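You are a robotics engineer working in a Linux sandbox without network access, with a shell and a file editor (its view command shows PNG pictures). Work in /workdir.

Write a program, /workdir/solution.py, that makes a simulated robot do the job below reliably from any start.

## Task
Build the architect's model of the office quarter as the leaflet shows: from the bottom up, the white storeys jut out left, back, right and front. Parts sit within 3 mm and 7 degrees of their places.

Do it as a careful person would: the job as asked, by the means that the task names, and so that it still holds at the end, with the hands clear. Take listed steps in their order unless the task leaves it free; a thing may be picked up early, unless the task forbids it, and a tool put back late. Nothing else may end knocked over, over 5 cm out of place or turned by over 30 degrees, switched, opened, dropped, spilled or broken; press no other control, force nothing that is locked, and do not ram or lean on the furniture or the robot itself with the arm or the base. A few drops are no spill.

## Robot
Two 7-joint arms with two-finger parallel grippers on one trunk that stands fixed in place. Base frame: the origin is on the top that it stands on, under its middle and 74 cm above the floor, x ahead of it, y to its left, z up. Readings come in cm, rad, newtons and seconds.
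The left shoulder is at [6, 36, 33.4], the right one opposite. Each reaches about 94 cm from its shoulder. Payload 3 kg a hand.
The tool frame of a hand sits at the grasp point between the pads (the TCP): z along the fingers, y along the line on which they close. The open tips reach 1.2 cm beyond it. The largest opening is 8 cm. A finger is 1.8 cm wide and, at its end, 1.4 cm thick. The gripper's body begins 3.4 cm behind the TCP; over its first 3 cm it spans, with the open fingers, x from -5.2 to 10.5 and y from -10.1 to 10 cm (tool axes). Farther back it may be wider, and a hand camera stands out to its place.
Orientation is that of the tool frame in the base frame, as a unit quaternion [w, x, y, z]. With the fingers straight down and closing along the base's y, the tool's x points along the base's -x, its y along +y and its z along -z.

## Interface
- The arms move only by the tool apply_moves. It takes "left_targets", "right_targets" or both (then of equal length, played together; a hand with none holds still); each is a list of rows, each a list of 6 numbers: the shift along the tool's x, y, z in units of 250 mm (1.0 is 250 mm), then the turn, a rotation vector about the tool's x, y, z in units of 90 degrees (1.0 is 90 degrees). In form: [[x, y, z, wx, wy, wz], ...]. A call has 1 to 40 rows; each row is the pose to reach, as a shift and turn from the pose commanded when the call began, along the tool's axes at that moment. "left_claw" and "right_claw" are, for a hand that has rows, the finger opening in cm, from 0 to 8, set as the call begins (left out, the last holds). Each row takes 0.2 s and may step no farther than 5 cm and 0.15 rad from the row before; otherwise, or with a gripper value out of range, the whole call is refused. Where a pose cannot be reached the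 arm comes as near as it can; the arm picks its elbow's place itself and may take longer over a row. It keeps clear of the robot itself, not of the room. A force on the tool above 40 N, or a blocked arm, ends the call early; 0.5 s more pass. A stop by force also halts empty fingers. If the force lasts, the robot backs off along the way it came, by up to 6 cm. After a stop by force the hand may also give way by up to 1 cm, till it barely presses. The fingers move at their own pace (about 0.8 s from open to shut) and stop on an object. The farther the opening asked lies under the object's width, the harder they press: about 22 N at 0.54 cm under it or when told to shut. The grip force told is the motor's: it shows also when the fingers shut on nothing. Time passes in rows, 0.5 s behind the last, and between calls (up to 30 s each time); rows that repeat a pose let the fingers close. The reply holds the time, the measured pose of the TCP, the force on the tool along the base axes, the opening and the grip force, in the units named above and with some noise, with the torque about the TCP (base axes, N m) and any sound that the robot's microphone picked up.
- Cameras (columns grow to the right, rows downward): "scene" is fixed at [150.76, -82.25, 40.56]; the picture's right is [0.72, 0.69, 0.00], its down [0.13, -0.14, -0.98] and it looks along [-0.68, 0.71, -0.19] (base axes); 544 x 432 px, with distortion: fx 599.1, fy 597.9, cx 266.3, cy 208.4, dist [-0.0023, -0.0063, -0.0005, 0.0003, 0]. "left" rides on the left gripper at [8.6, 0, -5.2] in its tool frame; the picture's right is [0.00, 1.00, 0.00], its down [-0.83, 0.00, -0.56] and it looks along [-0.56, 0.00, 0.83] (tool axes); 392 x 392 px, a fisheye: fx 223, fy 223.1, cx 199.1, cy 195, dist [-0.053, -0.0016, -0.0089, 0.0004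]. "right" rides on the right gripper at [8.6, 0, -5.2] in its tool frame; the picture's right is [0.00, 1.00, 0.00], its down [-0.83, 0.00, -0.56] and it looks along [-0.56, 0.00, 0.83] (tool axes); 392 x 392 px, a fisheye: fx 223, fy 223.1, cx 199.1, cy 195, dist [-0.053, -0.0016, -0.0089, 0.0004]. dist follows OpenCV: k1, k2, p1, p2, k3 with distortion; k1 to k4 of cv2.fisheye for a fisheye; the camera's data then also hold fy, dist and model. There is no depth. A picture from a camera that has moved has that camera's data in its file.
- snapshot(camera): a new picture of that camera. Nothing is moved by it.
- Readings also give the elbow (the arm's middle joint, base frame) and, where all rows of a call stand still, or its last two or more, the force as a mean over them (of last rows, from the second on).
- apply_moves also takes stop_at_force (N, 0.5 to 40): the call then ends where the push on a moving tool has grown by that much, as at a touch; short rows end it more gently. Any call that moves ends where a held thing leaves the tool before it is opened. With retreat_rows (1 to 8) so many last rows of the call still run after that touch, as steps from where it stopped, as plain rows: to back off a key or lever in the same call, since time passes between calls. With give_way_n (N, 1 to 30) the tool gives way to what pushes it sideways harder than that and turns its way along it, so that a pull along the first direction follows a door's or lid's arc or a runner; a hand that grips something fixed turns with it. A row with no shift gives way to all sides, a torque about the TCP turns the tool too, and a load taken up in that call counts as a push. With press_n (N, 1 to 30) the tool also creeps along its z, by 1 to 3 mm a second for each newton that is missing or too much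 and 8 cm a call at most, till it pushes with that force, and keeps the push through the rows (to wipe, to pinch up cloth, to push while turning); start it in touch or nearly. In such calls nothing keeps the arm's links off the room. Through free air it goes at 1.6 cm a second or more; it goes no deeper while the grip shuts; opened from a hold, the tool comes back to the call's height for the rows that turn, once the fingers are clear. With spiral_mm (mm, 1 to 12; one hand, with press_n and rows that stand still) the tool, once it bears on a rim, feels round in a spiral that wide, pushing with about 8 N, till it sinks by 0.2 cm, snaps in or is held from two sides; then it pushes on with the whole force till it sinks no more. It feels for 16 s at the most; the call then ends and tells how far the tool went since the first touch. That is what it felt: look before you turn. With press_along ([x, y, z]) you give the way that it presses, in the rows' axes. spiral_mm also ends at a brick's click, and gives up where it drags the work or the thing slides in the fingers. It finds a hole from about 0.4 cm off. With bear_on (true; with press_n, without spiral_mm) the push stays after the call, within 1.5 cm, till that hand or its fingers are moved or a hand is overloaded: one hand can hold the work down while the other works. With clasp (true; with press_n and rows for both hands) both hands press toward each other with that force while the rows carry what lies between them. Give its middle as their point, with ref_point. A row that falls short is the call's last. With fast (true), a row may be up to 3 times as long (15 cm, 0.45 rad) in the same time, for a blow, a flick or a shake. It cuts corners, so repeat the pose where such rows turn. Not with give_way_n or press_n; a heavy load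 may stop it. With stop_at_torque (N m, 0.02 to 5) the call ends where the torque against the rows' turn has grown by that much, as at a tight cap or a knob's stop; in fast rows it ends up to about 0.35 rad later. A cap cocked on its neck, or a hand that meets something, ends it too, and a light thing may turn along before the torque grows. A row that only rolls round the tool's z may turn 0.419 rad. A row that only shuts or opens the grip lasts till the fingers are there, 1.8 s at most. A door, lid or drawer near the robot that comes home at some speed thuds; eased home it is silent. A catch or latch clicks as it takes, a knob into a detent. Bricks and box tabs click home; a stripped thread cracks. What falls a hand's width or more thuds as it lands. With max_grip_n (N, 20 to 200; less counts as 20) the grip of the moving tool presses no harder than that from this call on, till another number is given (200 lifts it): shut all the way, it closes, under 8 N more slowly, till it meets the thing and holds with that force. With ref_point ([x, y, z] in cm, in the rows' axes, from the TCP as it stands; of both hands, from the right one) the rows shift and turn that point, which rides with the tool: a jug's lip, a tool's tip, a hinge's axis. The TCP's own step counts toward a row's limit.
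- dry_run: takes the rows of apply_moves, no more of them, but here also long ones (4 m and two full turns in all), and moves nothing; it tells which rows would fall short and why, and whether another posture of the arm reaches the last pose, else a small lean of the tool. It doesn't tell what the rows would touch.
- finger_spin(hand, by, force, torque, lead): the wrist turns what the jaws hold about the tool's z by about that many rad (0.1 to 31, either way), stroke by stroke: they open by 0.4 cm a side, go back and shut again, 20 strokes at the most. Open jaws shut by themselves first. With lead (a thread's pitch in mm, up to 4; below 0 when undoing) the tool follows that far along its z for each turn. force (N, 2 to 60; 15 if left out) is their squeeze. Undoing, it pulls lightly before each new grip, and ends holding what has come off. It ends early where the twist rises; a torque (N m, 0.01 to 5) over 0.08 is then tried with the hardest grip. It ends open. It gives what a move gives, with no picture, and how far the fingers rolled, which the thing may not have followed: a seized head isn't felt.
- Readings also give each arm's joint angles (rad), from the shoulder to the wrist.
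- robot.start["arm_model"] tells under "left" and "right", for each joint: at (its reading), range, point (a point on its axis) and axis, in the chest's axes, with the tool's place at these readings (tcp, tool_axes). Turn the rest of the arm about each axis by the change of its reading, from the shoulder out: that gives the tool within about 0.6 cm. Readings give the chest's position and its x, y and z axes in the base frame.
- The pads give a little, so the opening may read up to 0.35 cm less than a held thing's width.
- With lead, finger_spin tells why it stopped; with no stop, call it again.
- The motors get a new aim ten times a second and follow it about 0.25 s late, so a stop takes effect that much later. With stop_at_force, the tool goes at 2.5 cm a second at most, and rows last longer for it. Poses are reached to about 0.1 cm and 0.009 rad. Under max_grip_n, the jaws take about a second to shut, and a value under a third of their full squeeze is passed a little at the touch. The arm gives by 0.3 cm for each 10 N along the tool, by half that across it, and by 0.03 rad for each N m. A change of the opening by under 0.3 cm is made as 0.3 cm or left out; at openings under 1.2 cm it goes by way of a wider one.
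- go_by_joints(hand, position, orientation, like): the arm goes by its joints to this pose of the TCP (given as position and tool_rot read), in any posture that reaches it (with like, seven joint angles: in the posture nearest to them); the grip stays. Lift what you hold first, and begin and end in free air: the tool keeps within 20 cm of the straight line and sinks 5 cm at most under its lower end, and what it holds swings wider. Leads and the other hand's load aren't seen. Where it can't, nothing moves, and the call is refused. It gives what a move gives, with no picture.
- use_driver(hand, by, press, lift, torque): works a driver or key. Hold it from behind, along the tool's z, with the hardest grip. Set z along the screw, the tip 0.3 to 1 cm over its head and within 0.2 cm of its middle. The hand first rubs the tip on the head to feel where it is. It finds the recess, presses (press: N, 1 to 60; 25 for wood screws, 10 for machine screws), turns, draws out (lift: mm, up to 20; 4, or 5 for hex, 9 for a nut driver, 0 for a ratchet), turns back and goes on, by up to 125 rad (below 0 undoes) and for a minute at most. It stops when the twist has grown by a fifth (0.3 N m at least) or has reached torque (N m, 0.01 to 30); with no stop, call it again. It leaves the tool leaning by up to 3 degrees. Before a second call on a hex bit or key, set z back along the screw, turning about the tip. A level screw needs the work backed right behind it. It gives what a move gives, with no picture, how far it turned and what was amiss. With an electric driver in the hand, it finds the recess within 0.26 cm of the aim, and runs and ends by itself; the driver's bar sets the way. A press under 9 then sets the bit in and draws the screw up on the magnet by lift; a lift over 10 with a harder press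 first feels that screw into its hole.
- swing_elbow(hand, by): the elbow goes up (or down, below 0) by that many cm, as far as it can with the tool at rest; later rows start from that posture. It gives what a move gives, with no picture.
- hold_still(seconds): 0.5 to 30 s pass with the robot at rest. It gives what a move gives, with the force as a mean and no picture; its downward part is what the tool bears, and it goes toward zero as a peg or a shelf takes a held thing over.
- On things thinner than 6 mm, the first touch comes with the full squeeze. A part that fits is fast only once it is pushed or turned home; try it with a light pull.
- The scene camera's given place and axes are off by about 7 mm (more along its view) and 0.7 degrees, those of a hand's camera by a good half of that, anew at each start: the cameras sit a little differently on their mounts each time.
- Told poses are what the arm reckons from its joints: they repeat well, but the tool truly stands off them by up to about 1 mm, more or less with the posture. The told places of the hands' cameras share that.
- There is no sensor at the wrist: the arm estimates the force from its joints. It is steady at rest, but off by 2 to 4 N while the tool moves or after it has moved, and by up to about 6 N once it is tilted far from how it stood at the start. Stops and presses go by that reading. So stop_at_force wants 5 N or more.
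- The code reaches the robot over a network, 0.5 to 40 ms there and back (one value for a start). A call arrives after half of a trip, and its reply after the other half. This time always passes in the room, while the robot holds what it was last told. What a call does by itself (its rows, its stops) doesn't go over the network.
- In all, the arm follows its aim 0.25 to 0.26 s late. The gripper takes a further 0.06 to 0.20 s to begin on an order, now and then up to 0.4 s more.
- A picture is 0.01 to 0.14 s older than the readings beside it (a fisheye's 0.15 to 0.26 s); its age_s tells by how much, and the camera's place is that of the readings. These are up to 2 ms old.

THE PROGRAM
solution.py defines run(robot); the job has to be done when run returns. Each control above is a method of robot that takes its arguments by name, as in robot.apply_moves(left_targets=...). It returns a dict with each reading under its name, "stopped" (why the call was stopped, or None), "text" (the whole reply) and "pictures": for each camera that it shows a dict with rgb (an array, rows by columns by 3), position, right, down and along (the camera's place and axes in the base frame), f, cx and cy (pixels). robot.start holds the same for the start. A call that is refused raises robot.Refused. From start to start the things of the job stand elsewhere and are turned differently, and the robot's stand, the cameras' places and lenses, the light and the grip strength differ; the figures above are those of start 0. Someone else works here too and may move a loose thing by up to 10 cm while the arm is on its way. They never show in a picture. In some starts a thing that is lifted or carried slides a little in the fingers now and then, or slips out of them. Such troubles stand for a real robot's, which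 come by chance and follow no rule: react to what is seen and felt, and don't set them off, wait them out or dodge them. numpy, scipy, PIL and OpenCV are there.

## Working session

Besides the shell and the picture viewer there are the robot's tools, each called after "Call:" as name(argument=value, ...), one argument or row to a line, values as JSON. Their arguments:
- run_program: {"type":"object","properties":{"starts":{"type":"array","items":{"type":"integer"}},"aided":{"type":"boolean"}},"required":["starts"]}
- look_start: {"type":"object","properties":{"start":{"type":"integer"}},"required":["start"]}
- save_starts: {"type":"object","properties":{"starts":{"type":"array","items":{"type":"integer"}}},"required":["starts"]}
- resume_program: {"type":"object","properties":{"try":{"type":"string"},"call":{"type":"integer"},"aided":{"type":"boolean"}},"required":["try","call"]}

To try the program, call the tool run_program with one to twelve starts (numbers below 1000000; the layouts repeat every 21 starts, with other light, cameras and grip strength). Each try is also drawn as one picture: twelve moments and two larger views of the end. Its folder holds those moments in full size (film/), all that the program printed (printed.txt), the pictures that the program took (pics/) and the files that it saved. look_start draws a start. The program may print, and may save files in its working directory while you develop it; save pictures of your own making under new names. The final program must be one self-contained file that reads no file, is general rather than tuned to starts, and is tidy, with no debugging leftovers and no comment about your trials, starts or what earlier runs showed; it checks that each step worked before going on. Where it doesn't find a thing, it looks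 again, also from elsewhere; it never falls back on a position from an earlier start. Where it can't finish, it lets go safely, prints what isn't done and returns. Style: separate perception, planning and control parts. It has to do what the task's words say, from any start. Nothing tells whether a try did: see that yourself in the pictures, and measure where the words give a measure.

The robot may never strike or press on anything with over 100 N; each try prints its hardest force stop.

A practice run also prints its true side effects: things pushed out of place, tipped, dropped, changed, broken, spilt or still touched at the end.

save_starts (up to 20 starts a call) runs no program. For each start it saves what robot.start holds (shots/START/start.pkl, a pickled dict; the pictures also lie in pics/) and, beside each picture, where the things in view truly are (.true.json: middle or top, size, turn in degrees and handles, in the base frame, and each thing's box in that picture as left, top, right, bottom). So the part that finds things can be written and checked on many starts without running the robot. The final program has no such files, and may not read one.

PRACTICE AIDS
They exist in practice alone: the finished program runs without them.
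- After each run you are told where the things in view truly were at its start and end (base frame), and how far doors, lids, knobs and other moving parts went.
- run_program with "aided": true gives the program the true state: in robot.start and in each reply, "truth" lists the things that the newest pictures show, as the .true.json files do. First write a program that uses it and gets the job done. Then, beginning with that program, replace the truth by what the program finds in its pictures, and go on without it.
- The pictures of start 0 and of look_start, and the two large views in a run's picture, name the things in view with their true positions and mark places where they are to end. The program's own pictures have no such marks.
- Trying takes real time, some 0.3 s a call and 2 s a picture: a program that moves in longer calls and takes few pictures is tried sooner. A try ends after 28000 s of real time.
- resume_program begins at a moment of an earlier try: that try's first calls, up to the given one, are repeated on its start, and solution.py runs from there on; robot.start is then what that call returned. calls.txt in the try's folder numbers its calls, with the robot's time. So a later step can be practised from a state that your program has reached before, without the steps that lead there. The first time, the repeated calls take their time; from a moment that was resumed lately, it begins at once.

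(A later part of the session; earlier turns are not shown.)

```bash
cd /workdir && cat src/4_planning.py
```

```text
# ======================================================================================
# Planning
# ======================================================================================

POINTING_DOWN = np.diag([-1.0, 1.0, -1.0])
PAD_MIDDLE = 0.33
STAND_OFF = 7.0
HOVER = 1.2
LEAST_GAP, CRUISE_GAP, CRUISE_FLOOR = 0.1, 1.5, 7.5
ROW_SHIFT, ROW_TURN = 3.5, 0.12
HANDOVER_COST, SET_DOWN_COST = 6.0, 14.0

# The hand behind its fingers, in the tool frame and with a margin: palm, plug box, camera, its stalk and wrist.
HAND_BACK = Body.wrapped([
    Solid([(x * half, y * 10.4, z) for x in (-1, 1) for y in (-1, 1) for half, z in ((2.15, -3.3), (3.3, -10.5))]),
    Solid.box((-5.45, -2.0, -8.3), (-2.0, 2.0, -4.15)),
    Solid.box((6.9, -1.6, -8.5), (10.85, 1.6, -4.6)),
    Solid.box((2.0, -1.3, -10.3), (8.5, 1.3, -6.3)),
    Solid.box((-4.7, -9.8, -16.3), (4.7, 9.8, -10.5)),
    Solid.box((-5.2, -5.2, -27), (5.2, 5.2, -16.3))], 1.6)
LINK_RADIUS = 6.5


@lru_cache(maxsize=None)
def hand_body(opening):
    return Body.joined([Body.wrapped(finger_solids(opening), 0.5), HAND_BACK])


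class Grasp:
    """A way to hold a part: the tool's pose in the part's frame, and the width between the pads."""

    def __init__(self, shape, hold, width, cost=0.0):
        self.shape, self.hold, self.width, self.cost = shape, hold, width, cost
        self.hand = hand_body(round(width, 1))

    @cached_property
    def fits(self):
        """Whether the hand touches the part with its pads only."""
        body, ajar = self.shape.body, hand_body(round(min(8.0, self.width + 0.6), 1))
        return (body.gap(hand_body(round(self.width + 0.2, 1)), self.hold) > 0.02
                and all(body.gap(ajar, backed(self.hold, distance)) > 0.1 for distance in (0.7, 1.5, 3)))


# An arm at a part that lies at a frame, with the opening for the way there and back.
Stance = namedtuple("Stance", "cost arm frame grasp opening")
# A part's way from where it is taken to where it is left, which is its seat or a free spot. With a
# handover, the meeting holds the stances of the giver and the taker.
Plan = namedtuple("Plan", "cost thing pick meeting drop seats")
Load = namedtuple("Load", "thing grasp")


class Arm:
    """An arm's kinematics, with its latest readings and what it holds."""

    def __init__(self, side, model, chest):
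        self.side, self.camera = side, Camera()
        self.rest, self.limits = np.array(model["at"]), np.array(model["range"])
        self.points, self.axes = transform(chest, model["point"]), np.array(model["axis"]) @ chest[:3, :3].T
        self.rest_tool = chest @ pose(model["tcp"], np.array(model["tool_axes"]).T)
        self.shoulder = self.points[0]
        self.outward = np.sign(self.shoulder[1])
        self.parking = pose(self.shoulder + (24, 6 * self.outward, 5), POINTING_DOWN)
        self.tool, self.joints, self.opening, self.squeeze, self.load = self.rest_tool, self.rest, 8.0, 0.0, None

    def forward(self, joints):
        """For each row of joint angles the tool's rotation and position, and the joints' points and axes."""
        rotation, shift = np.tile(np.eye(3), (len(joints), 1, 1)), np.zeros((len(joints), 3))
        turns = Rotation.from_rotvec(((joints - self.rest)[..., None] * self.axes).reshape(-1, 3)).as_matrix().reshape(-1, 7, 3, 3)
        points, axes = np.zeros((2, len(joints), 7, 3))
        for joint in range(7):
            points[:, joint], axes[:, joint] = rotation @ self.points[joint] + shift, rotation @ self.axes[joint]
            rotation = rotation @ turns[:, joint]
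            shift = points[:, joint] - rotation @ self.points[joint]
        return rotation @ self.rest_tool[:3, :3], rotation @ self.rest_tool[:3, 3] + shift, points, axes

    def solve(self, tools, joints, rounds):
        """Moves rows of joint angles towards tool poses by short steps; also tells which arrived."""
        for _ in range(rounds):
            rotation, position, points, axes = self.forward(joints)
            error = np.c_[(tools[:, :3, 3] - position) / 40, Rotation.from_matrix(tools[:, :3, :3] @ rotation.transpose(0, 2, 1)).as_rotvec()]
            size = np.linalg.norm(error, axis=1)
            if size.max() < 0.004:
                break
            jacobian = np.concatenate([np.cross(axes, position[:, None] - points) / 40, axes], 2)
            pull = -0.15 * joints * (0, 0, 1, 0, 0, 0, 0) * np.clip(10 * size, 0, 1)[:, None]
            wanted = error * np.minimum(1, 0.3 / (size + 1e-9))[:, None] - np.einsum("njk,nj->nk", jacobian, pull)
            square = jacobian.transpose(0, 2, 1) @ jacobian + 0.002 * np.eye(6)
            joints = joints + pull + (jacobian @ np.linalg.solve(square, wanted[..., None]))[..., 0]
        return joints, size < 0.01

    def postures(self, tools):
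        """Joint angles for tool poses, with the elbow up; also tells which poses they reach."""
        joints = np.tile([0, 0.45, 0, 1.95, 0, 0.8, 0], (len(tools), 1))
        joints[:, 0] = np.radians(heading(tools[:, :3, 3] - self.shoulder)) * self.axes[0, 2]
        rotation, _, _, axes = self.forward(joints)
        joints[:, 6] = np.radians(wrapped_degrees(tool_yaw(tools[:, :3, :3]) - tool_yaw(rotation))) * np.sign(axes[:, 6, 2])
        joints, reached = self.solve(tools, joints, 16)
        middle = self.limits[6].mean()
        joints[:, 6] = middle + np.radians(wrapped_degrees(np.degrees(joints[:, 6] - middle)))
        return joints, reached

    def slack(self, joints):
        """The least angle by which the joints stay off their limits and the elbow off its full stretch."""
        return np.minimum(np.minimum(joints - self.limits[:, 0], self.limits[:, 1] - joints).min(1), joints[:, 3] - 0.55)

    def links(self, joints):
        """The middles of balls that make up the forearm and the wrist."""
        points = self.forward(joints)[2]
        return np.stack([points[:, 3] + share * (points[:, 5] - points[:, 3]) for share in (0, 0.25, 0.5, 0.75, 1)], 1)

    def links_clear(self, joints, obstacles):
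        links = self.links(joints)
        return obstacles.distances(links.reshape(-1, 3), LINK_RADIUS).reshape(len(joints), -1).min(1) >= LINK_RADIUS

    def strain(self, tools, obstacles):
        """A cost for each tool pose, without end where the arm cannot take it."""
        joints, reached = self.postures(tools)
        slack = self.slack(joints)
        cost = 4 * (1 - slack / 0.7).clip(0) ** 2 + (1 - joints[:, 5] / 0.3).clip(0) + 0.3 * joints[:, 4] ** 2
        cost += (np.linalg.norm(tools[:, :2, 3] - self.shoulder[:2], axis=1) / 80) ** 2 + 0.03 * joints[:, 6] ** 2
        return np.where(reached & (slack > 0.15) & self.links_clear(joints, obstacles), cost, np.inf)

    def can_follow(self, tools, obstacles):
        joints = [self.joints[None]]
        for tool in tools:
            step, reached = self.solve(tool[None], joints[-1], 5)
            if not reached[0] or self.slack(step)[0] < min(0.03, self.slack(joints[0])[0] - 0.02):
                return False
            joints.append(step)
        return self.links_clear(np.vstack(joints[1:]), obstacles).all()

    @property
    def load_frame(self):
        return self.tool @ inverse(self.load.grasp.hold)

    @property
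    def holding(self):
        """The stance in which the arm holds its load now."""
        return Stance(0.0, self, self.load_frame, self.load.grasp, None)

    def moving_body(self, opening=None):
        """The hand with its load, in the tool frame."""
        hand = hand_body(round(self.opening if opening is None else opening, 1))
        return Body.joined([hand, self.load.thing.shape.body.placed(inverse(self.load.grasp.hold))]) if self.load else hand

    def standing_body(self):
        """The hand with its load, and the forearm, where they are now."""
        balls = [Solid.box(link - LINK_RADIUS * 0.8, link + LINK_RADIUS * 0.8) for link in self.links(self.joints[None])[0]]
        return Body.joined([self.moving_body().placed(self.tool), Body(balls)])


def swing_vectors(rotations):
    """The rotation vectors that lean a tool from straight down to its direction."""
    along = rotations[..., 2]
    return unit(np.cross(-EZ, along)) * np.arccos(np.clip(-along[..., 2:], -1, 1))


def tool_yaw(rotations):
    upright = Rotation.from_rotvec(-swing_vectors(rotations)).as_matrix() @ rotations
    return heading(-upright[..., 0])


def eased(count):
    """Shares of a way, for rows that start and end slowly."""
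    return 0.5 - 0.5 * np.cos(np.arange(1, count + 1) / count * np.pi)


def leg(start, end, long_way=False, stride=ROW_SHIFT):
    """Tool poses from start to end; the tool turns about the vertical the short way round, or the long."""
    swings = swing_vectors(np.array([start[:3, :3], end[:3, :3]]))
    yaw = tool_yaw(start[:3, :3])
    spin = wrapped_degrees(tool_yaw(end[:3, :3]) - yaw)
    spin -= 360 * np.sign(spin) * long_way
    shift = end[:3, 3] - start[:3, 3]
    rows = max(np.linalg.norm(shift) / stride, (np.radians(abs(spin)) + np.linalg.norm(swings[1] - swings[0])) / ROW_TURN)
    return [pose(start[:3, 3] + share * shift, Rotation.from_rotvec(swings[0] + share * (swings[1] - swings[0])).as_matrix()
                 @ turn(EZ, yaw + share * spin) @ POINTING_DOWN) for share in eased(int(np.ceil(1.57 * rows + 1))) if rows > 0.003]


@lru_cache(maxsize=None)
def grasps(shape):
    result = []
    for grip in shape.grips:
        for closing in [EY] if grip.closing is None else [grip.closing, -grip.closing]:
            for pitch, setback in itertools.product(range(0, 360, 15), grip.setbacks):
                along = turn(closing, pitch) @ (EZ if closing[2] == 0 else EX)
                hold = pose(grip.point - (PAD_MIDDLE + setback) * along, np.c_[np.cross(closing, along), closing, along])
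                result.append(Grasp(shape, hold, grip.width, grip.cost + 0.8 * setback))
    return result


def crowding(gap, comfort=0.8):
    return 3 * max(0.0, 1 - gap / comfort) ** 2


def approach(obstacles, tool, width, least=LEAST_GAP):
    """The cost of bringing the hand to a tool pose along its fingers and closing it there, with the best opening."""
    if obstacles.gap(hand_body(round(width, 1)), tool) < least:
        return np.inf, None
    options = [(np.inf, None)]
    for margin, cost in ((1.8, 0), (1.1, 0.4), (0.6, 1.5)):
        opening = round(min(8.0, width + margin), 1)
        hand = hand_body(opening)
        if cost < min(options)[0] and obstacles.gap(hand, tool) >= least:
            gap = min(obstacles.gap(hand, backed(tool, distance)) for distance in (0.5, 1.5, 3, 5, STAND_OFF))
            if gap >= least:
                options.append((cost + crowding(gap - least + LEAST_GAP), opening))
    return min(options)


@lru_cache(maxsize=None)
def pairings(give, take):
    """Ways for two hands to hold a part at once, as cost, the taker's turn about the part and both openings."""
    options, giving = [], give.hand.placed(give.hold)
    for symmetry in give.shape.symmetries[::3 if give.shape.is_round else 1]:
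        hold = symmetry @ take.hold
        if 55 < degrees_between(hold[:3, 2], give.hold[:3, 2]) < 140:
            cost, opening = approach(giving, hold, take.width, 0.35)
            more, release = approach(take.hand.placed(hold), give.hold, give.width, 0.35) if opening else (0, None)
            if release:
                options.append((cost + more + 0.7 * (1 - hold[:3, 0] @ give.hold[:3, 2]), symmetry, opening, release))
    return sorted(options, key=lambda option: option[0])


def rolled_level(shape, frame):
    """A round part's pose, turned about its own axis so that its y lies level."""
    level = np.cross(EZ, frame[:3, 2])
    if not shape.is_round or np.linalg.norm(level) < 0.02:
        return frame
    return pose(frame[:3, 3], np.c_[np.cross(unit(level), frame[:3, 2]), unit(level), frame[:3, 2]])


class Site:
    """The frames at which a part is taken or may be left, and the arms' stances there."""

    def __init__(self, shape, frames, obstacles, steepest, costs=0.0):
        self.shape, self.frames, self.obstacles, self.steepest, self.costs = shape, frames, obstacles, steepest, costs
        self.stances, self.approaches = {}, {}

    def lean_costs(self, grasp):
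        lean = degrees_between(self.frames[:, :3, :3] @ grasp.hold[:3, 2], -EZ)
        return np.where(lean <= self.steepest, (lean / 30) ** 2 + lean / 40 + self.costs, np.inf)

    def approach(self, grasp, variant):
        key = grasp, variant
        if key not in self.approaches:
            tool = self.frames[variant] @ grasp.hold
            cost, opening = approach(self.obstacles, tool, grasp.width)
            if opening and any(self.obstacles.gap(grasp.hand, raised(tool, height)) < LEAST_GAP for height in (1, 2.5, 4, 6)):
                cost = np.inf
            self.approaches[key] = cost, opening
        return self.approaches[key]

    def stance(self, arm, grasp):
        """The arm's cheapest stance with a grasp; its cost is without end if there is none."""
        key = arm, grasp
        if key not in self.stances:
            best, costs = Stance(np.inf, arm, None, grasp, None), self.lean_costs(grasp)
            variants = np.flatnonzero(np.isfinite(costs))
            if len(variants):
                tools = self.frames[variants] @ grasp.hold
                strains = arm.strain(np.r_[tools, [backed(tool, STAND_OFF) for tool in tools]], self.obstacles)
                costs[variants] += strains.reshape(2, -1).max(0)
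            for variant in np.argsort(costs):
                if costs[variant] >= best.cost:
                    break
                cost, opening = self.approach(grasp, variant)
                if costs[variant] + cost < best.cost:
                    best = Stance(costs[variant] + cost, arm, self.frames[variant], grasp, opening)
            self.stances[key] = best
        return self.stances[key]


class Planner:
    """Chooses grasps, handovers, viewpoints and routes that keep clear of what is known."""

    def __init__(self, world, arms):
        self.world, self.arms = world, arms
        self.failures = []

    def other(self, arm):
        return next(other for other in self.arms if other is not arm)

    def obstacles(self, without=()):
        """The things on the table, and the unseen room to the sides of the shoulders and the board."""
        things = [thing for thing in self.world.fixtures + self.world.loose if thing not in without]
        sides = [arm.shoulder[1] + 26 * arm.outward for arm in self.arms]
        if self.world.board:
            sides += [self.world.board.centre[1] + side * (BOARD.corners[:, 0].max() + 14) for side in (-1, 1)]
        room = Body([Solid.box((-200, max(sides), 0), (200, 200, 200)), Solid.box((-200, -200, 0), (200, min(sides), 200))])
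        return Body.joined([TABLE, room] + [thing.body for thing in things])

    def route(self, arm, goal, opening=None):
        """Tool poses to a goal: up as far as needed, across and down. None if there is no way."""
        obstacles = Body.joined([self.obstacles(), self.other(arm).standing_body()])
        body, start = arm.moving_body(opening), arm.tool
        start_gap, goal_gap = (obstacles.gap(body, end) for end in (start, goal))

        def checked(begin, end, least, long_way=False):
            tools, narrowest = leg(begin, end, long_way), CRUISE_GAP
            for tool in tools:
                narrowest = min(narrowest, obstacles.gap(body, tool))
                if narrowest < least:
                    return None
            return tools if narrowest >= CRUISE_GAP else leg(begin, end, long_way, ROW_SHIFT / 3)

        twist = twist_between(start, goal)
        nearby = np.linalg.norm(twist[:2]) < 3 and np.linalg.norm(twist[3:]) < 0.2
        least = min(CRUISE_GAP, max(0.8 * min(start_gap, goal_gap), LEAST_GAP)) if nearby else CRUISE_GAP
        for height, long_way in itertools.product(np.arange(min(start[2, 3], goal[2, 3]), 50, 2.0), (False, True)):
            first, last = (raised(end, max(0, height - end[2, 3])) for end in (start, goal))
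            if (long_way or not nearby) and min(transform(tool, body.skin)[:, 2].min()
                                                for tool in [first] + leg(first, last, long_way)) < CRUISE_FLOOR:
                continue
            across = checked(first, last, least, long_way)
            if across is not None:
                up = checked(start, first, min(start_gap - 0.15, LEAST_GAP))
                down = checked(last, goal, min(goal_gap - 0.15, LEAST_GAP))
                if up is not None and down is not None and arm.can_follow(up + across + down + [goal], obstacles):
                    return up + across + down
        return None

    def viewpoints(self, arms, eye, target, yaw=None):
        """Arms and tool poses that put a camera at the eye and look at the target, the easiest first."""
        obstacles, options = self.obstacles(), []
        uprights = yaws(30, yaw or 0, (yaw or 0) + 359) @ POINTING_DOWN
        rotations = np.array([rotation_onto(upright @ CAMERA_MOUNT[:3, 2], unit(target - eye)) @ upright for upright in uprights])
        tools = np.array([pose(eye - rotation @ CAMERA_MOUNT[:3, 3], rotation) for rotation in rotations])
        for arm in arms:
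            wish = tool_yaw(arm.tool[:3, :3]) if yaw is None else yaw
            costs = arm.strain(tools, obstacles) + (degrees_between(rotations[..., 2], -EZ) / 40) ** 2
            costs += np.abs(wrapped_degrees(tool_yaw(rotations) - wish)) / (120 if yaw is None else 20)
            costs += np.linalg.norm(arm.tool[:3, 3] - eye) / 40
            body = arm.moving_body(8.0 if arm.load is None else None)
            options += [(cost, arm, tool) for cost, tool in zip(costs, tools) if cost < np.inf
                        and obstacles.gap(body, tool) >= CRUISE_GAP and transform(tool, body.skin)[:, 2].min() >= CRUISE_FLOOR]
        return [option[1:] for option in sorted(options, key=lambda option: option[0])]

    def note_failure(self, stance):
        self.failures.append((stance.arm, stance.frame @ stance.grasp.hold))

    def doubted(self, stance):
        """The stance, at a higher cost for each time that one like it has failed."""
        if stance.frame is None:
            return stance
        twists = [twist_between(tool, stance.frame @ stance.grasp.hold) for arm, tool in self.failures if arm is stance.arm]
        alike = sum(np.linalg.norm(twist[:3]) < 1.5 and np.linalg.norm(twist[3:]) < 0.3 for twist in twists)
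        return stance._replace(cost=stance.cost + 2.0 * alike)

    def source(self, thing, ignored=()):
        frames = rolled_level(thing.shape, thing.frame) @ thing.shape.symmetries
        return Site(thing.shape, frames, self.obstacles([thing, *ignored]), 62)

    def seat(self, index, ignored):
        shape = STEPS[index].shape
        return Site(shape, self.world.aim(index) @ shape.symmetries, self.obstacles(ignored), 95)

    def free_spots(self, thing):
        """A site with the roomiest spots of the board near a part, and the ways it can rest there."""
        shape, board = thing.shape, self.world.board
        spots = transform(board.frame, grid((0, 0, RACK_TOP), BOARD.corners.max(0)[:2] - shape.radius - 1, 1.5))
        others = [solid for solid in self.world.solids(thing) if solid is not board.body.solids[0]]
        room = Body(others).distances(spots, shape.radius + 4) - shape.radius
        costs = 2 * (1 - room / 4) ** 2 + np.linalg.norm(spots - thing.centre, axis=1) / 30 + np.where(room < 0.3, 50, 0)
        rests = [(np.eye(3), 8 * shape.is_peg), (turn(EX, 90), 3), (turn(EX, -90), 3), (turn(EX, 180), 9)]
        frames, frame_costs = [], []
        for _ in range(3):
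            spot, cost = spots[costs.argmin()], costs.min()
            costs[np.linalg.norm(spots - spot, axis=1) < 8] = np.inf
            for (rest, rest_cost), yaw in itertools.product(rests[:2] if shape.is_peg else rests, yaws(30)):
                frame = pose(spot - yaw @ rest @ shape.centre, yaw @ rest)
                frame = raised(frame, BOARD_TOP - transform(frame, shape.skin)[:, 2].min())
                if not shape.is_round or shape.is_peg or abs(rest[2, 2]) > 0.5:
                    for symmetry in shape.symmetries[::6 if shape.is_round else 4]:
                        frames.append(frame @ symmetry)
                        frame_costs.append(cost + rest_cost)
        return Site(shape, np.array(frames), self.obstacles([thing]), 62, np.array(frame_costs))

    def stances(self, site, budget, target=None):
        """The stances at a site within a budget, the cheapest first; with a target, only those that may suit that too."""
        result = []
        for grasp in grasps(site.shape):
            least = grasp.cost + site.lean_costs(grasp).min()
            if least <= budget and (target is None or least + target.lean_costs(grasp).min() <= budget):
                if grasp.fits:
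                    result += [self.doubted(site.stance(arm, grasp)) for arm in self.arms]
        result = [stance._replace(cost=stance.cost + stance.grasp.cost) for stance in result]
        return sorted((stance for stance in result if stance.cost < np.inf), key=lambda stance: stance.cost)

    def meeting(self, thing, give, take):
        """The cost and the two stances for passing a part between the arms, or None."""
        obstacles = self.obstacles([thing])
        for cost, symmetry, opening, release in pairings(give.grasp, take.grasp)[:2]:
            frames, costs = self.meeting_frames(give, symmetry @ take.grasp.hold)
            sides = [(give.arm, give.grasp.hold), (take.arm, symmetry @ take.grasp.hold)]
            for arm, hold in sides:
                costs += arm.strain(np.r_[frames @ hold, frames @ backed(hold, STAND_OFF)], obstacles).reshape(2, -1).max(0) / 2
            for index in np.argsort(costs)[:np.isfinite(costs).sum()]:
                tools = [frames[index] @ hold for _, hold in sides]
                if all(obstacles.gap(hand_body(4.0), tool) >= CRUISE_GAP + 0.4
                       and transform(tool, HAND_BACK.skin)[:, 2].min() > CRUISE_FLOOR for tool in tools):
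                    return cost + costs[index], (give._replace(frame=frames[index], opening=release),
                                                 take._replace(frame=frames[index] @ symmetry, opening=opening))
        return None

    def meeting_frames(self, give, other_hold):
        """Poses of a part in the air, with their costs, at which the two hands that hold it form a V."""
        ours, theirs = give.grasp.hold[:3, 2], other_hold[:3, 2]
        up, aside = -unit(ours + theirs), unit(theirs - ours) * give.arm.outward
        upright = np.array([np.cross(aside, up), aside, up])
        frames, costs = [], []
        for spot, height, yaw, lean in itertools.product(grid(self.world.board.centre * (1, 0, 0), (0, 12), 12),
                                                         (15, 21, 32), (-25, 0, 25), (0, 20)):
            rotation = turn(EZ, yaw) @ turn(EY, lean) @ upright
            frames.append(pose(spot + height * EZ - rotation @ give.grasp.hold[:3, 3], rotation))
            costs.append((height - 15) / 12 + 0.5 * (np.linalg.norm((spot - self.world.plinth.centre)[:2]) < 14))
        return np.array(frames), np.array(costs)

    def direct_plans(self, thing, picks, target, seats):
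        drops = [self.doubted(target.stance(pick.arm, pick.grasp)) for pick in picks]
        return [Plan(pick.cost + drop.cost, thing, pick, None, drop, seats) for pick, drop in zip(picks, drops) if drop.cost < np.inf]

    def handover_plans(self, thing, picks, drops, budget):
        pairs = [(pick.cost + drop.cost + HANDOVER_COST, pick, drop) for pick in picks for drop in drops if pick.arm is not drop.arm]
        plans = []
        for cost, pick, drop in sorted(pairs, key=lambda pair: pair[0])[:150]:
            if cost > budget or len(plans) >= 4:
                break
            meeting = self.meeting(thing, pick, drop)
            if meeting:
                plans.append(Plan(cost + meeting[0], thing, pick, meeting[1], drop, True))
        return plans

    def plan_seating(self, index, things, ignored=(), held=None):
        """The cheapest plan that takes one of the things, or the one held in a stance, to a step's seat."""
        sites = [(thing, None if held else self.source(thing, ignored), self.seat(index, [thing, *ignored])) for thing in things]
        best = None
        for budget in (0.7, 2, 4, 7, 11, 16):
            plans = []
            for thing, source, target in sites:
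                plans += self.direct_plans(thing, [held] if held else self.stances(source, budget, target), target, True)
                if budget > HANDOVER_COST:
                    spare = (budget - HANDOVER_COST) / 2 + 1
                    picks = [held] if held else self.stances(source, spare)
                    plans += self.handover_plans(thing, picks, self.stances(target, spare), budget + 3)
            best = min(plans, key=lambda plan: plan.cost, default=None)
            if best and best.cost <= 1.2 * budget + 1.8:
                break
        return best

    def plan_set_down(self, thing, held=None):
        """The cheapest plan that takes a thing to a free spot."""
        target = self.free_spots(thing)
        source = None if held else self.source(thing)
        for budget in (3, 7, 12):
            plans = self.direct_plans(thing, [held] if held else self.stances(source, budget)[:12], target, False)
            if plans:
                return min(plans, key=lambda plan: plan.cost)
        return None

    def in_the_way(self, thing, frame, heights):
        """The loose parts that a thing would meet on its way straight up from a frame."""
        return [other for other in self.world.loose if other is not thing
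                and min(other.body.gap(thing.shape.body, raised(frame, height)) for height in heights)
                < (min(other.body.gap(thing.shape.body, frame), 0) - 0.2 if heights[0] else 0.2)]

    def plan_step(self, index):
        """The next thing to carry for a step: its part, or first a part that is in the way."""
        kind = [thing for thing in self.world.loose if thing.shape is STEPS[index].shape]
        on_seat = {thing: self.in_the_way(thing, self.world.aim(index), (0, 1.5, 3)) for thing in kind}
        on_top = {thing: self.in_the_way(thing, thing.frame, (0.7, 1.5, 3)) for thing in kind}
        free = [thing for thing in kind if not on_seat[thing] + on_top[thing]]
        plan = self.plan_seating(index, free)
        if plan and plan.cost < SET_DOWN_COST + 6:
            return plan
        blockers = []
        wish = self.plan_seating(index, kind, self.world.loose)
        if wish:
            blockers = on_seat[wish.thing] + on_top[wish.thing] + [
                other for other in self.world.loose for stance in (wish.pick, wish.drop) if other is not wish.thing
                and approach(other.body, stance.frame @ stance.grasp.hold, stance.grasp.width)[0] > 2]
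        detours = (self.plan_set_down(thing) for thing in blockers + ([] if plan else free))
        return next((detour for detour in detours if detour), plan)
```

```bash
cd /workdir && cat src/5_control.py src/6_job.py
```

```text
# ======================================================================================
# Control
# ======================================================================================

TOUCH_FORCE = 8.0
SQUEEZE = 1.0


class Trouble(Exception):
    """Something did not go as planned. The spot, if there is one, is where to look again."""

    def __init__(self, text, spot=None):
        super().__init__(text)
        self.spot = spot


class Driver:
    """Moves the arms and keeps their readings."""

    def __init__(self, robot):
        self.robot = robot
        start = robot.start
        chest = pose(start["chest position"], np.array(start["chest axes"]).T)
        self.arms = [Arm(side, start["arm_model"][side], chest) for side in ("left", "right")]
        self.read(start)

    def read(self, reply):
        for arm in self.arms:
            rotation = Rotation.from_quat(np.roll(reply[f"{arm.side}_tool_rot"], -1)).as_matrix()
            arm.tool, arm.joints = pose(reply[f"{arm.side}_position"], rotation), np.array(reply[f"{arm.side}_joint angles"])
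            arm.opening, arm.squeeze = reply[f"{arm.side}_opening"], reply[f"{arm.side}_grasp_force"]

    def picture(self, arm):
        return View(self.robot.snapshot(camera=arm.side)["pictures"][arm.side], arm.camera, arm.tool, arm.opening)

    @staticmethod
    def grips(arm, width):
        return arm.squeeze > 5 and max(width - 0.6, 0.08) < arm.opening < width + 0.4

    def check_loads(self):
        for arm in self.arms:
            if arm.load and not self.grips(arm, arm.load.grasp.width):
                name, spot, arm.load = arm.load.thing.shape.name, arm.load_frame[:3, 3], None
                raise Trouble(f"the {name} slipped out of the fingers", spot)

    def play(self, arm, tools, opening=None, **options):
        """Runs through tool poses, in as few calls as may be. Returns why it was stopped, or None."""
        if opening is not None:
            options[f"{arm.side}_claw"] = float(np.clip(opening, 0, 8))
        while tools:
            steps = inverse(arm.tool) @ np.array(tools[:40])
            spins = Rotation.from_matrix(steps[:, :3, :3]).as_rotvec()
            count = np.argmax(np.r_[np.linalg.norm(spins, axis=1) > 2.6, True])
            rows = np.c_[steps[:, :3, 3] / 25, spins / (np.pi / 2)][:count]
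            try:
                reply = self.robot.apply_moves(**{f"{arm.side}_targets": rows.tolist()}, **options)
            except self.robot.Refused as refusal:
                raise Trouble(f"a move was refused: {refusal}") from refusal
            self.read(reply)
            self.check_loads()
            if reply["stopped"]:
                return reply["stopped"]
            short = twist_between(arm.tool, tools[count - 1])
            if np.linalg.norm(short[:3]) > 0.8 or np.linalg.norm(short[3:]) > 0.05:
                return "the arm fell short"
            tools = tools[count:]
        return None

    def travel(self, arm, tools, opening=None):
        """Follows tool poses through free air and comes to rest."""
        stopped = self.play(arm, tools + (tools[-1:] or [arm.tool]) * 2, opening)
        if stopped:
            raise Trouble(f"the {arm.side} arm did not get through: {stopped}", arm.tool[:3, 3])

    @staticmethod
    def line(start, goal, stride):
        twist = twist_between(start, goal)
        count = int(np.ceil(max(np.linalg.norm(twist[:3]) / stride, np.linalg.norm(twist[3:]) / 0.05, 1)))
        return [twisted(start, twist * (row + 1) / count, start[:3, 3]) for row in range(count)]

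    def glide(self, arm, goal, stride=1.0):
        """Goes straight and slowly to a tool pose, where nothing is expected in the way."""
        self.travel(arm, self.line(arm.tool, goal, stride))

    def feel(self, arm, goal, stride, force=TOUCH_FORCE):
        """Goes straight towards a tool pose. Tells whether a touch ended that."""
        return bool(self.play(arm, self.line(arm.tool, goal, stride) + [goal] * 2, stop_at_force=force))

    def set_opening(self, arm, opening):
        self.play(arm, [arm.tool] * 2, opening)

    def close_on(self, arm, width):
        """Closes the fingers on a thing of a width. Tells whether they hold it."""
        self.set_opening(arm, width - SQUEEZE)
        if not self.grips(arm, width):
            self.read(self.robot.hold_still(seconds=1.0))
        return self.grips(arm, width)

    def release(self, arm, opening):
        arm.load = None
        self.set_opening(arm, opening)
        if arm.opening < opening - 0.3:
            self.read(self.robot.hold_still(seconds=1.0))


# ======================================================================================
# The job
# ======================================================================================

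WORK_MIDDLE = (52.0, 10.0)
OVERVIEW_HEIGHT = 42.0
PLACE_TOLERANCE, TURN_TOLERANCE = 0.3, 7.0
TRIES_PER_STEP = 10
SEAT_OFFSETS = [(0, 0), (0, 0)] + [(radius * np.cos(angle), radius * np.sin(angle))
                                   for radius, count in ((0.16, 6), (0.3, 8)) for angle in np.arange(count) * 2 * np.pi / count]


class Builder:
    """Looks at the table and builds the model step by step, checking each."""

    def __init__(self, robot):
        self.driver, self.world = Driver(robot), World()
        self.arms = self.driver.arms
        self.planner = Planner(self.world, self.arms)

    # ---- Getting about

    def go(self, arm, goal, opening=None, alone=True):
        """Takes a hand to a tool pose; if it works alone, the other arm is parked first."""
        if alone:
            self.park(self.planner.other(arm))
        widest = None if opening is None else max(opening, arm.opening)
        tools = self.planner.route(arm, goal, widest)
        if tools is None:
            self.park(arm)
            tools = self.planner.route(arm, goal, widest)
        if tools is None:
            raise Trouble(f"the {arm.side} hand has no clear way")
        self.driver.travel(arm, tools, opening)

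    def park(self, arm):
        if np.linalg.norm(twist_between(arm.tool, arm.parking) * (1, 1, 1, 10, 10, 10)) > 2:
            tools = self.planner.route(arm, arm.parking)
            if tools is None:
                raise Trouble(f"the {arm.side} hand has no clear way back")
            self.driver.travel(arm, tools)

    def look(self, target, offset, arms=None, yaw=None):
        """A list with a view of a target from an offset, or from higher up; empty if no arm gets there."""
        arms = arms or [arm for arm in self.arms if arm.load is None]
        for rise in (0, 4, 9, 15):
            for arm, tool in self.planner.viewpoints(arms, target + offset + rise * EZ, target, yaw)[:4]:
                self.park(self.planner.other(arm))
                tools = self.planner.route(arm, tool, 8.0)
                if tools is not None:
                    self.driver.travel(arm, tools, 8.0)
                    return [self.driver.picture(arm)]
        return []

    def look_around(self, target, distance, height, count=4, start=45):
        return [view for rotation in yaws(360 / count, start, start + 359)
                for view in self.look(target, rotation @ (distance, 0, height))]

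    # ---- Finding things

    def find_layout(self):
        for arm in self.arms:
            self.driver.travel(arm, leg(arm.tool, raised(arm.tool, max(0, arm.parking[2, 3] - arm.tool[2, 3]))), 8.0)
        for shift in ((0, 0), (-8, 0), (0, -14), (0, 14)):
            middle = np.add(WORK_MIDDLE, shift)
            views = [view for arm in self.arms
                     for view in self.look(np.array([middle[0] + 5, middle[1] + 10 * arm.outward, 0]), (-9, 0, OVERVIEW_HEIGHT), [arm], 0)]
            if views and self.world.find_layout(views, middle):
                return views
        raise Trouble("the plinth, the board and the leaflet were not found")

    def survey_views(self, arm, shift=0.0):
        """Pictures of the arm's side of the board, from close above."""
        spots = transform(self.world.board.frame, [(x + shift, y) + (BOARD_TOP,) for row, x in enumerate((-32, -16, 0, 16, 32))
                                                   for y in (11, -3, -16)[::(-1) ** row]])
        ours = [spot for spot in spots if (spot[1] > self.world.board.centre[1] - 8) == (arm.outward > 0)]
        ours.sort(key=lambda spot: round(arm.outward * (spot[1] - self.world.board.centre[1]) / 16))
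        return [view for spot in ours for view in self.look(spot, (-4.5, 0, 22), [arm], 0)]

    def board_space(self, top=5.0):
        return transform(self.world.board.frame, block_of_points((0, 0), (48, 26), top))

    def survey(self):
        """Finds the layout, learns how the cameras sit and finds the parts."""
        overviews, close, views = self.find_layout(), [], []
        for arm in self.arms[::-1]:
            for yaw in (80, 0, -90, -170):
                yaw *= arm.outward
                close += self.look(self.world.plinth.centre, turn(EZ, yaw) @ (-8, 0, 22), [arm], yaw)
            views += self.survey_views(arm)
        self.world.calibrate(overviews + close)
        self.world.track_layout(overviews + views)
        self.search(views + close, self.board_space())

    def search(self, views, points):
        """Looks for the missing parts at the points; where a find is not sure, it looks again from near by."""
        world, search = self.world, Search(views, points)
        held = [arm.load.thing for arm in self.arms if arm.load]
        for shape, count in world.missing(held).items():
            found = search.find(shape, count + 3 * (shape is SPIRE), world.solids())
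            sure = [result for result in found if result.score > SURE and shape is not SPIRE]
            for result in sure + self.look_closer(shape, found[len(sure):], count - len(sure)):
                world.loose.append(Thing(shape, result.frame, result.score))

    def look_closer(self, shape, found, count):
        """The best of some doubtful finds, each looked at from near by."""
        checked = []
        for result in found:
            centre = transform(result.frame, shape.anchor)
            if self.world.leaflet.body.distances(centre[None])[0] < 1.0 or sum(other.score > SURE for other in checked) >= count:
                continue
            views, solids = self.look_around(centre, 9, 14, 3), self.world.solids()
            fits = [settle(shape, result.frame, views, solids), examine(shape, centre, views, solids)]
            best = max((other for other in fits if other), key=lambda other: other.score)
            if best.score > DOUBTFUL and not any(same_place(shape, best.frame, other.frame) for other in checked):
                checked.append(best)
        return sorted(checked, key=lambda result: -result.score)[:count]

    def look_again(self, spot):
        """Brings up to date what is known about the surroundings of a spot."""
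        target = np.array([*spot[:2], BOARD_TOP])
        views = self.look_around(target, 9, 21)
        self.review(views, block_of_points(target, 16, 6))

    def review(self, views, points):
        world = self.world
        over_plinth = [view for view in views if np.linalg.norm((view.eye - world.plinth.centre)[:2]) < 20]
        if over_plinth and not world.track_plinth(over_plinth):
            self.refind_plinth()
        world.track_loose(views)
        self.search(views, points)

    def refind_plinth(self):
        if not self.world.find_plinth(self.look_around(self.world.plinth.centre, 10, 34, 3)):
            raise Trouble("the plinth is not where it was")

    def look_everywhere(self, attempt):
        views = [view for arm in self.arms for view in self.survey_views(arm, (7, -7, 0)[attempt % 3])]
        self.review(views, self.board_space(5.0 + 5 * (attempt > 1)))

    # ---- Handling parts

    def take(self, thing, stance, check):
        """Brings a hand from its stand-off to a part and closes it. The check refits the part in pictures on the way."""
        arm, grasp, name, views = stance.arm, stance.grasp, thing.shape.name, []
        for distance in (3.0, 0.0) if thing.shape.is_peg else (0.0,):
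            views.append(self.driver.picture(arm))
            check(thing, stance, views)
            goal = thing.frame @ grasp.hold
            self.driver.glide(arm, backed(goal, (goal[:3, 3] - arm.tool[:3, 3]) @ goal[:3, 2]))
            self.driver.feel(arm, backed(goal, distance), 0.5)
            if np.linalg.norm(backed(goal, distance)[:3, 3] - arm.tool[:3, 3]) > 0.25:
                self.withdraw(arm)
                raise Trouble(f"the hand met something on its way to the {name}", thing.centre)
        offset = transform(inverse(goal), arm.tool[:3, 3]) * (1, 0, 1)
        if not self.driver.close_on(arm, grasp.width):
            self.driver.release(arm, stance.opening)
            self.withdraw(arm)
            raise Trouble(f"the fingers did not close on the {name}", thing.centre)
        return Load(thing, Grasp(thing.shape, grasp.hold @ pose(offset), grasp.width))

    def withdraw(self, arm):
        self.driver.glide(arm, backed(arm.tool, STAND_OFF), 0.8)

    def check_room(self, obstacles, thing, stance):
        tool = thing.frame @ stance.grasp.hold
        if min(obstacles.gap(hand_body(stance.opening), backed(tool, distance)) for distance in (0, 1, 2, 4)) < -0.03:
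            raise Trouble(f"there is no room for the hand at the {thing.shape.name}")

    def check_lying(self, thing, stance, views):
        gone = self.world.track_loose(views, thing)
        if gone:
            raise Trouble(f"the {gone[0].shape.name} is not where it was", gone[0].centre)
        self.check_room(self.planner.obstacles([thing]), thing, stance)

    def check_offered(self, thing, stance, views):
        giver = self.planner.other(stance.arm)
        hand = giver.load.grasp.hand.placed(giver.tool)
        result = fit(thing.shape, thing.frame, views, hand.solids, belief(0.15, 2), expected=giver.load_frame)
        if result.score > DOUBTFUL:
            thing.move_to(result.frame)
        self.check_room(hand, thing, stance)

    def pick(self, thing, stance):
        arm = stance.arm
        thing.move_to(stance.frame)
        self.go(arm, backed(stance.frame @ stance.grasp.hold, STAND_OFF), stance.opening)
        arm.load = self.take(thing, stance, self.check_lying)
        self.world.loose.remove(thing)
        self.driver.glide(arm, raised(arm.tool, 3.5), 0.6)

    def measure_load(self, arm, view, height_known=False):
        """Refits how the load sits in the fingers."""
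        thing, grasp = arm.load
        result = measure_held(thing.shape, arm.load_frame, [view], [], height_known)
        if result.score > DOUBTFUL / 2:
            arm.load = Load(thing, Grasp(thing.shape, inverse(result.frame) @ arm.tool, grasp.width))
        thing.move_to(arm.load_frame)

    def hand_over(self, give, take):
        giver, taker, thing = give.arm, take.arm, give.arm.load.thing
        self.go(giver, give.frame @ giver.load.grasp.hold)
        self.measure_load(giver, self.driver.picture(giver))
        thing.move_to(thing.frame @ inverse(give.frame) @ take.frame)
        giver.load = Load(thing, Grasp(thing.shape, inverse(thing.frame) @ giver.tool, give.grasp.width))
        self.go(taker, backed(thing.frame @ take.grasp.hold, STAND_OFF), take.opening, alone=False)
        taker.load = self.take(thing, take, self.check_offered)
        self.driver.release(giver, give.opening)
        self.withdraw(giver)

    def put_down(self, stance):
        """Leaves the load at a free spot."""
        arm, thing = stance.arm, stance.arm.load.thing
        self.go(arm, raised(stance.frame, 3) @ arm.load.grasp.hold)
        view = self.driver.picture(arm)
        self.measure_load(arm, view)
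        self.driver.glide(arm, raised(stance.frame, 2.5) @ arm.load.grasp.hold)
        self.driver.feel(arm, raised(stance.frame, -0.2) @ arm.load.grasp.hold, 0.2)
        thing.move_to(arm.load_frame)
        self.driver.release(arm, stance.opening)
        self.world.loose.append(thing)
        self.withdraw(arm)
        if self.world.track_loose([self.driver.picture(arm)], thing):
            raise Trouble(f"the {thing.shape.name} did not stay where it was put", thing.centre)

    def sight_seat(self, arm, index, height_known):
        """Measures the load, the plinth and the carrier in one picture."""
        world, view = self.world, self.driver.picture(arm)
        self.measure_load(arm, view, height_known)
        hiding = arm.load.thing.body.solids
        if not world.track_plinth([view], hiding):
            self.go(arm, arm.parking)
            self.refind_plinth()
            return False
        if STEPS[index].carrier is not None:
            carrier = world.seated[STEPS[index].carrier]
            result = world.track(carrier, [view], hiding, 0.1)
            if result.score > DOUBTFUL:
                carrier.move_to(result.frame)
        return True

    def seat(self, index, stance):
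        """Lowers the load onto its stud or into its hole and lets go. False if it has to be planned anew."""
        arm, step, world = stance.arm, STEPS[index], self.world
        thing, variant = arm.load.thing, inverse(world.aim(index)) @ stance.frame

        def tool_at(height, offset=(0, 0)):
            return shifted(world.aim(index), (*offset, height)) @ variant @ arm.load.grasp.hold

        self.go(arm, tool_at(step.depth + HOVER))
        for attempt, offset in enumerate(SEAT_OFFSETS):
            if attempt < 3 and not self.sight_seat(arm, index, attempt > 0):
                return False
            opening = approach(self.planner.obstacles(), tool_at(0), stance.grasp.width, -0.05)[1]
            if opening is None:
                return False
            self.driver.glide(arm, tool_at(max(step.depth + 0.3, arm.load_frame[2, 3] - world.aim(index)[2, 3] - 0.3), offset), 0.4)
            self.driver.feel(arm, tool_at(-0.25, offset), 0.15)
            height = arm.load_frame[2, 3] - world.aim(index)[2, 3]
            if 0.15 < height < step.depth - 0.25:
                self.driver.feel(arm, raised(arm.tool, -height - 0.6), 0.1, 25)
                height = arm.load_frame[2, 3] - world.aim(index)[2, 3]
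            if height < 0.25:
                break
            if abs(height - step.depth) < 0.3:
                arm.load = Load(thing, Grasp(thing.shape, inverse(raised(arm.load_frame, step.depth - height)) @ arm.tool, stance.grasp.width))
            self.driver.glide(arm, raised(arm.tool, max(step.depth - height, 0) + 0.35), 0.3)
        else:
            raise Trouble(f"the {step.name} would not go home")
        thing.move_to(raised(arm.load_frame, -height))
        self.driver.release(arm, opening)
        world.seated[index] = thing
        self.withdraw(arm)
        return True

    def confirm(self, index, views, margin):
        """Refits a seated part in the views. Tells whether it is at its place, within a share of the tolerance."""
        thing = self.world.seated[index]
        result = self.world.track(thing, views)
        distance, angle = self.world.misfit(index, result.frame)
        if result.score > DOUBTFUL:
            thing.move_to(result.frame)
        return result.score > DOUBTFUL and distance < margin * PLACE_TOLERANCE and angle < margin * TURN_TOLERANCE

    def inspect(self, index):
        """Looks at a seated part from several sides. If it is amiss, it and all on top of it count as loose again."""
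        world, thing = self.world, self.world.seated[index]
        views = self.look_around(thing.centre, 11, 13, 3)
        if not world.track_plinth(views):
            self.refind_plinth()
        if self.confirm(index, views, 0.9):
            return
        while index in world.seated:
            thing = world.seated.pop(index)
            result = examine(thing.shape, transform(thing.frame, thing.shape.anchor), views, world.solids())
            if result and result.score > DOUBTFUL:
                world.loose.append(Thing(thing.shape, result.frame, result.score))
            index = next((above for above, step in enumerate(STEPS) if step.carrier == index), None)
        raise Trouble(f"the {thing.shape.name} does not sit right", thing.centre)

    def carry_out(self, index, plan):
        self.pick(plan.thing, plan.pick)
        if not plan.seats:
            self.put_down(plan.drop)
            return
        for _ in range(3):
            if plan.meeting:
                self.hand_over(*plan.meeting)
            arm = plan.drop.arm
            if self.seat(index, plan.drop):
                view = self.driver.picture(arm)
                if not (self.world.track_plinth([view]) and self.confirm(index, [view], 0.7)):
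                    self.inspect(index)
                return
            plan = self.planner.plan_seating(index, [plan.thing], held=arm.holding)
            if plan is None:
                break
        raise Trouble(f"the {STEPS[index].name} cannot be seated as it is held")

    # ---- The steps

    def empty_hands(self):
        """Sets down whatever a hand holds; where no free spot can be reached, it is lowered where it is."""
        for arm in self.arms:
            if arm.load:
                plan = self.planner.plan_set_down(arm.load.thing, arm.holding)
                if plan:
                    self.put_down(plan.drop)
                    continue
                self.driver.feel(arm, raised(arm.tool, -arm.load_frame[2, 3]), 0.5)
                spot = arm.load_frame[:3, 3]
                self.driver.release(arm, arm.opening + 1.0)
                self.withdraw(arm)
                raise Trouble("a part had to be left where it was", spot)

    def recover(self, trouble):
        """Empties the hands and looks where things went wrong."""
        spots = [trouble.spot]
        for _ in range(4):
            try:
                self.empty_hands()
                while spots:
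                    if spots[-1] is not None:
                        self.look_again(spots[-1])
                    spots.pop()
                return
            except Trouble as further:
                print(f"While recovering: {further}.")
                spots.append(further.spot)

    def do_step(self, index):
        """Works at a step until its part is seated, or the tries are used up."""
        step, searches = STEPS[index], 0
        for _ in range(TRIES_PER_STEP):
            plan = None
            try:
                if step.carrier is not None and step.carrier not in self.world.seated:
                    return
                plan = self.planner.plan_step(index)
                if plan is None:
                    if searches == 3:
                        return
                    searches += 1
                    self.look_everywhere(searches - 1)
                else:
                    self.carry_out(index, plan)
            except Trouble as trouble:
                print(f"{step.name}: {trouble}.")
                if plan:
                    self.planner.note_failure(plan.pick)
                    self.planner.note_failure(plan.drop)
                self.recover(trouble)
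            if index in self.world.seated:
                return

    def check_model(self):
        """Looks at the whole model from all sides, and more closely at each part that seems amiss."""
        world = self.world
        views = self.look_around(world.plinth.centre + 5 * EZ, 19, 20)
        world.track_plinth(views)
        for index in sorted(world.seated):
            if index not in world.seated:
                continue
            thing = world.seated[index]
            if not self.confirm(index, best_views(views, thing.centre + EZ, [], 4) or views, 0.9):
                try:
                    self.inspect(index)
                except Trouble as trouble:
                    print(f"{STEPS[index].name}: {trouble}.")
                    self.recover(trouble)

    def undone(self):
        return [index for index in range(len(STEPS)) if index not in self.world.seated]

    def build(self):
        self.survey()
        for _ in range(3):
            for index in self.undone():
                self.do_step(index)
                if index not in self.world.seated:
                    return
            self.check_model()
            if not self.undone():
                return

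    def finish(self):
        """Leaves the hands empty and clear of the model."""
        self.recover(Trouble("the job ends"))
        for arm in self.arms:
            self.park(arm)


def run(robot):
    builder = Builder(robot)
    for phase in (builder.build, builder.finish):
        try:
            phase()
        except Trouble as trouble:
            print(f"Stopped: {trouble}.")
    undone = [STEPS[index].name for index in builder.undone()]
    print("Not done: " + ", ".join(undone) + "." if undone else "The model is built.")
```

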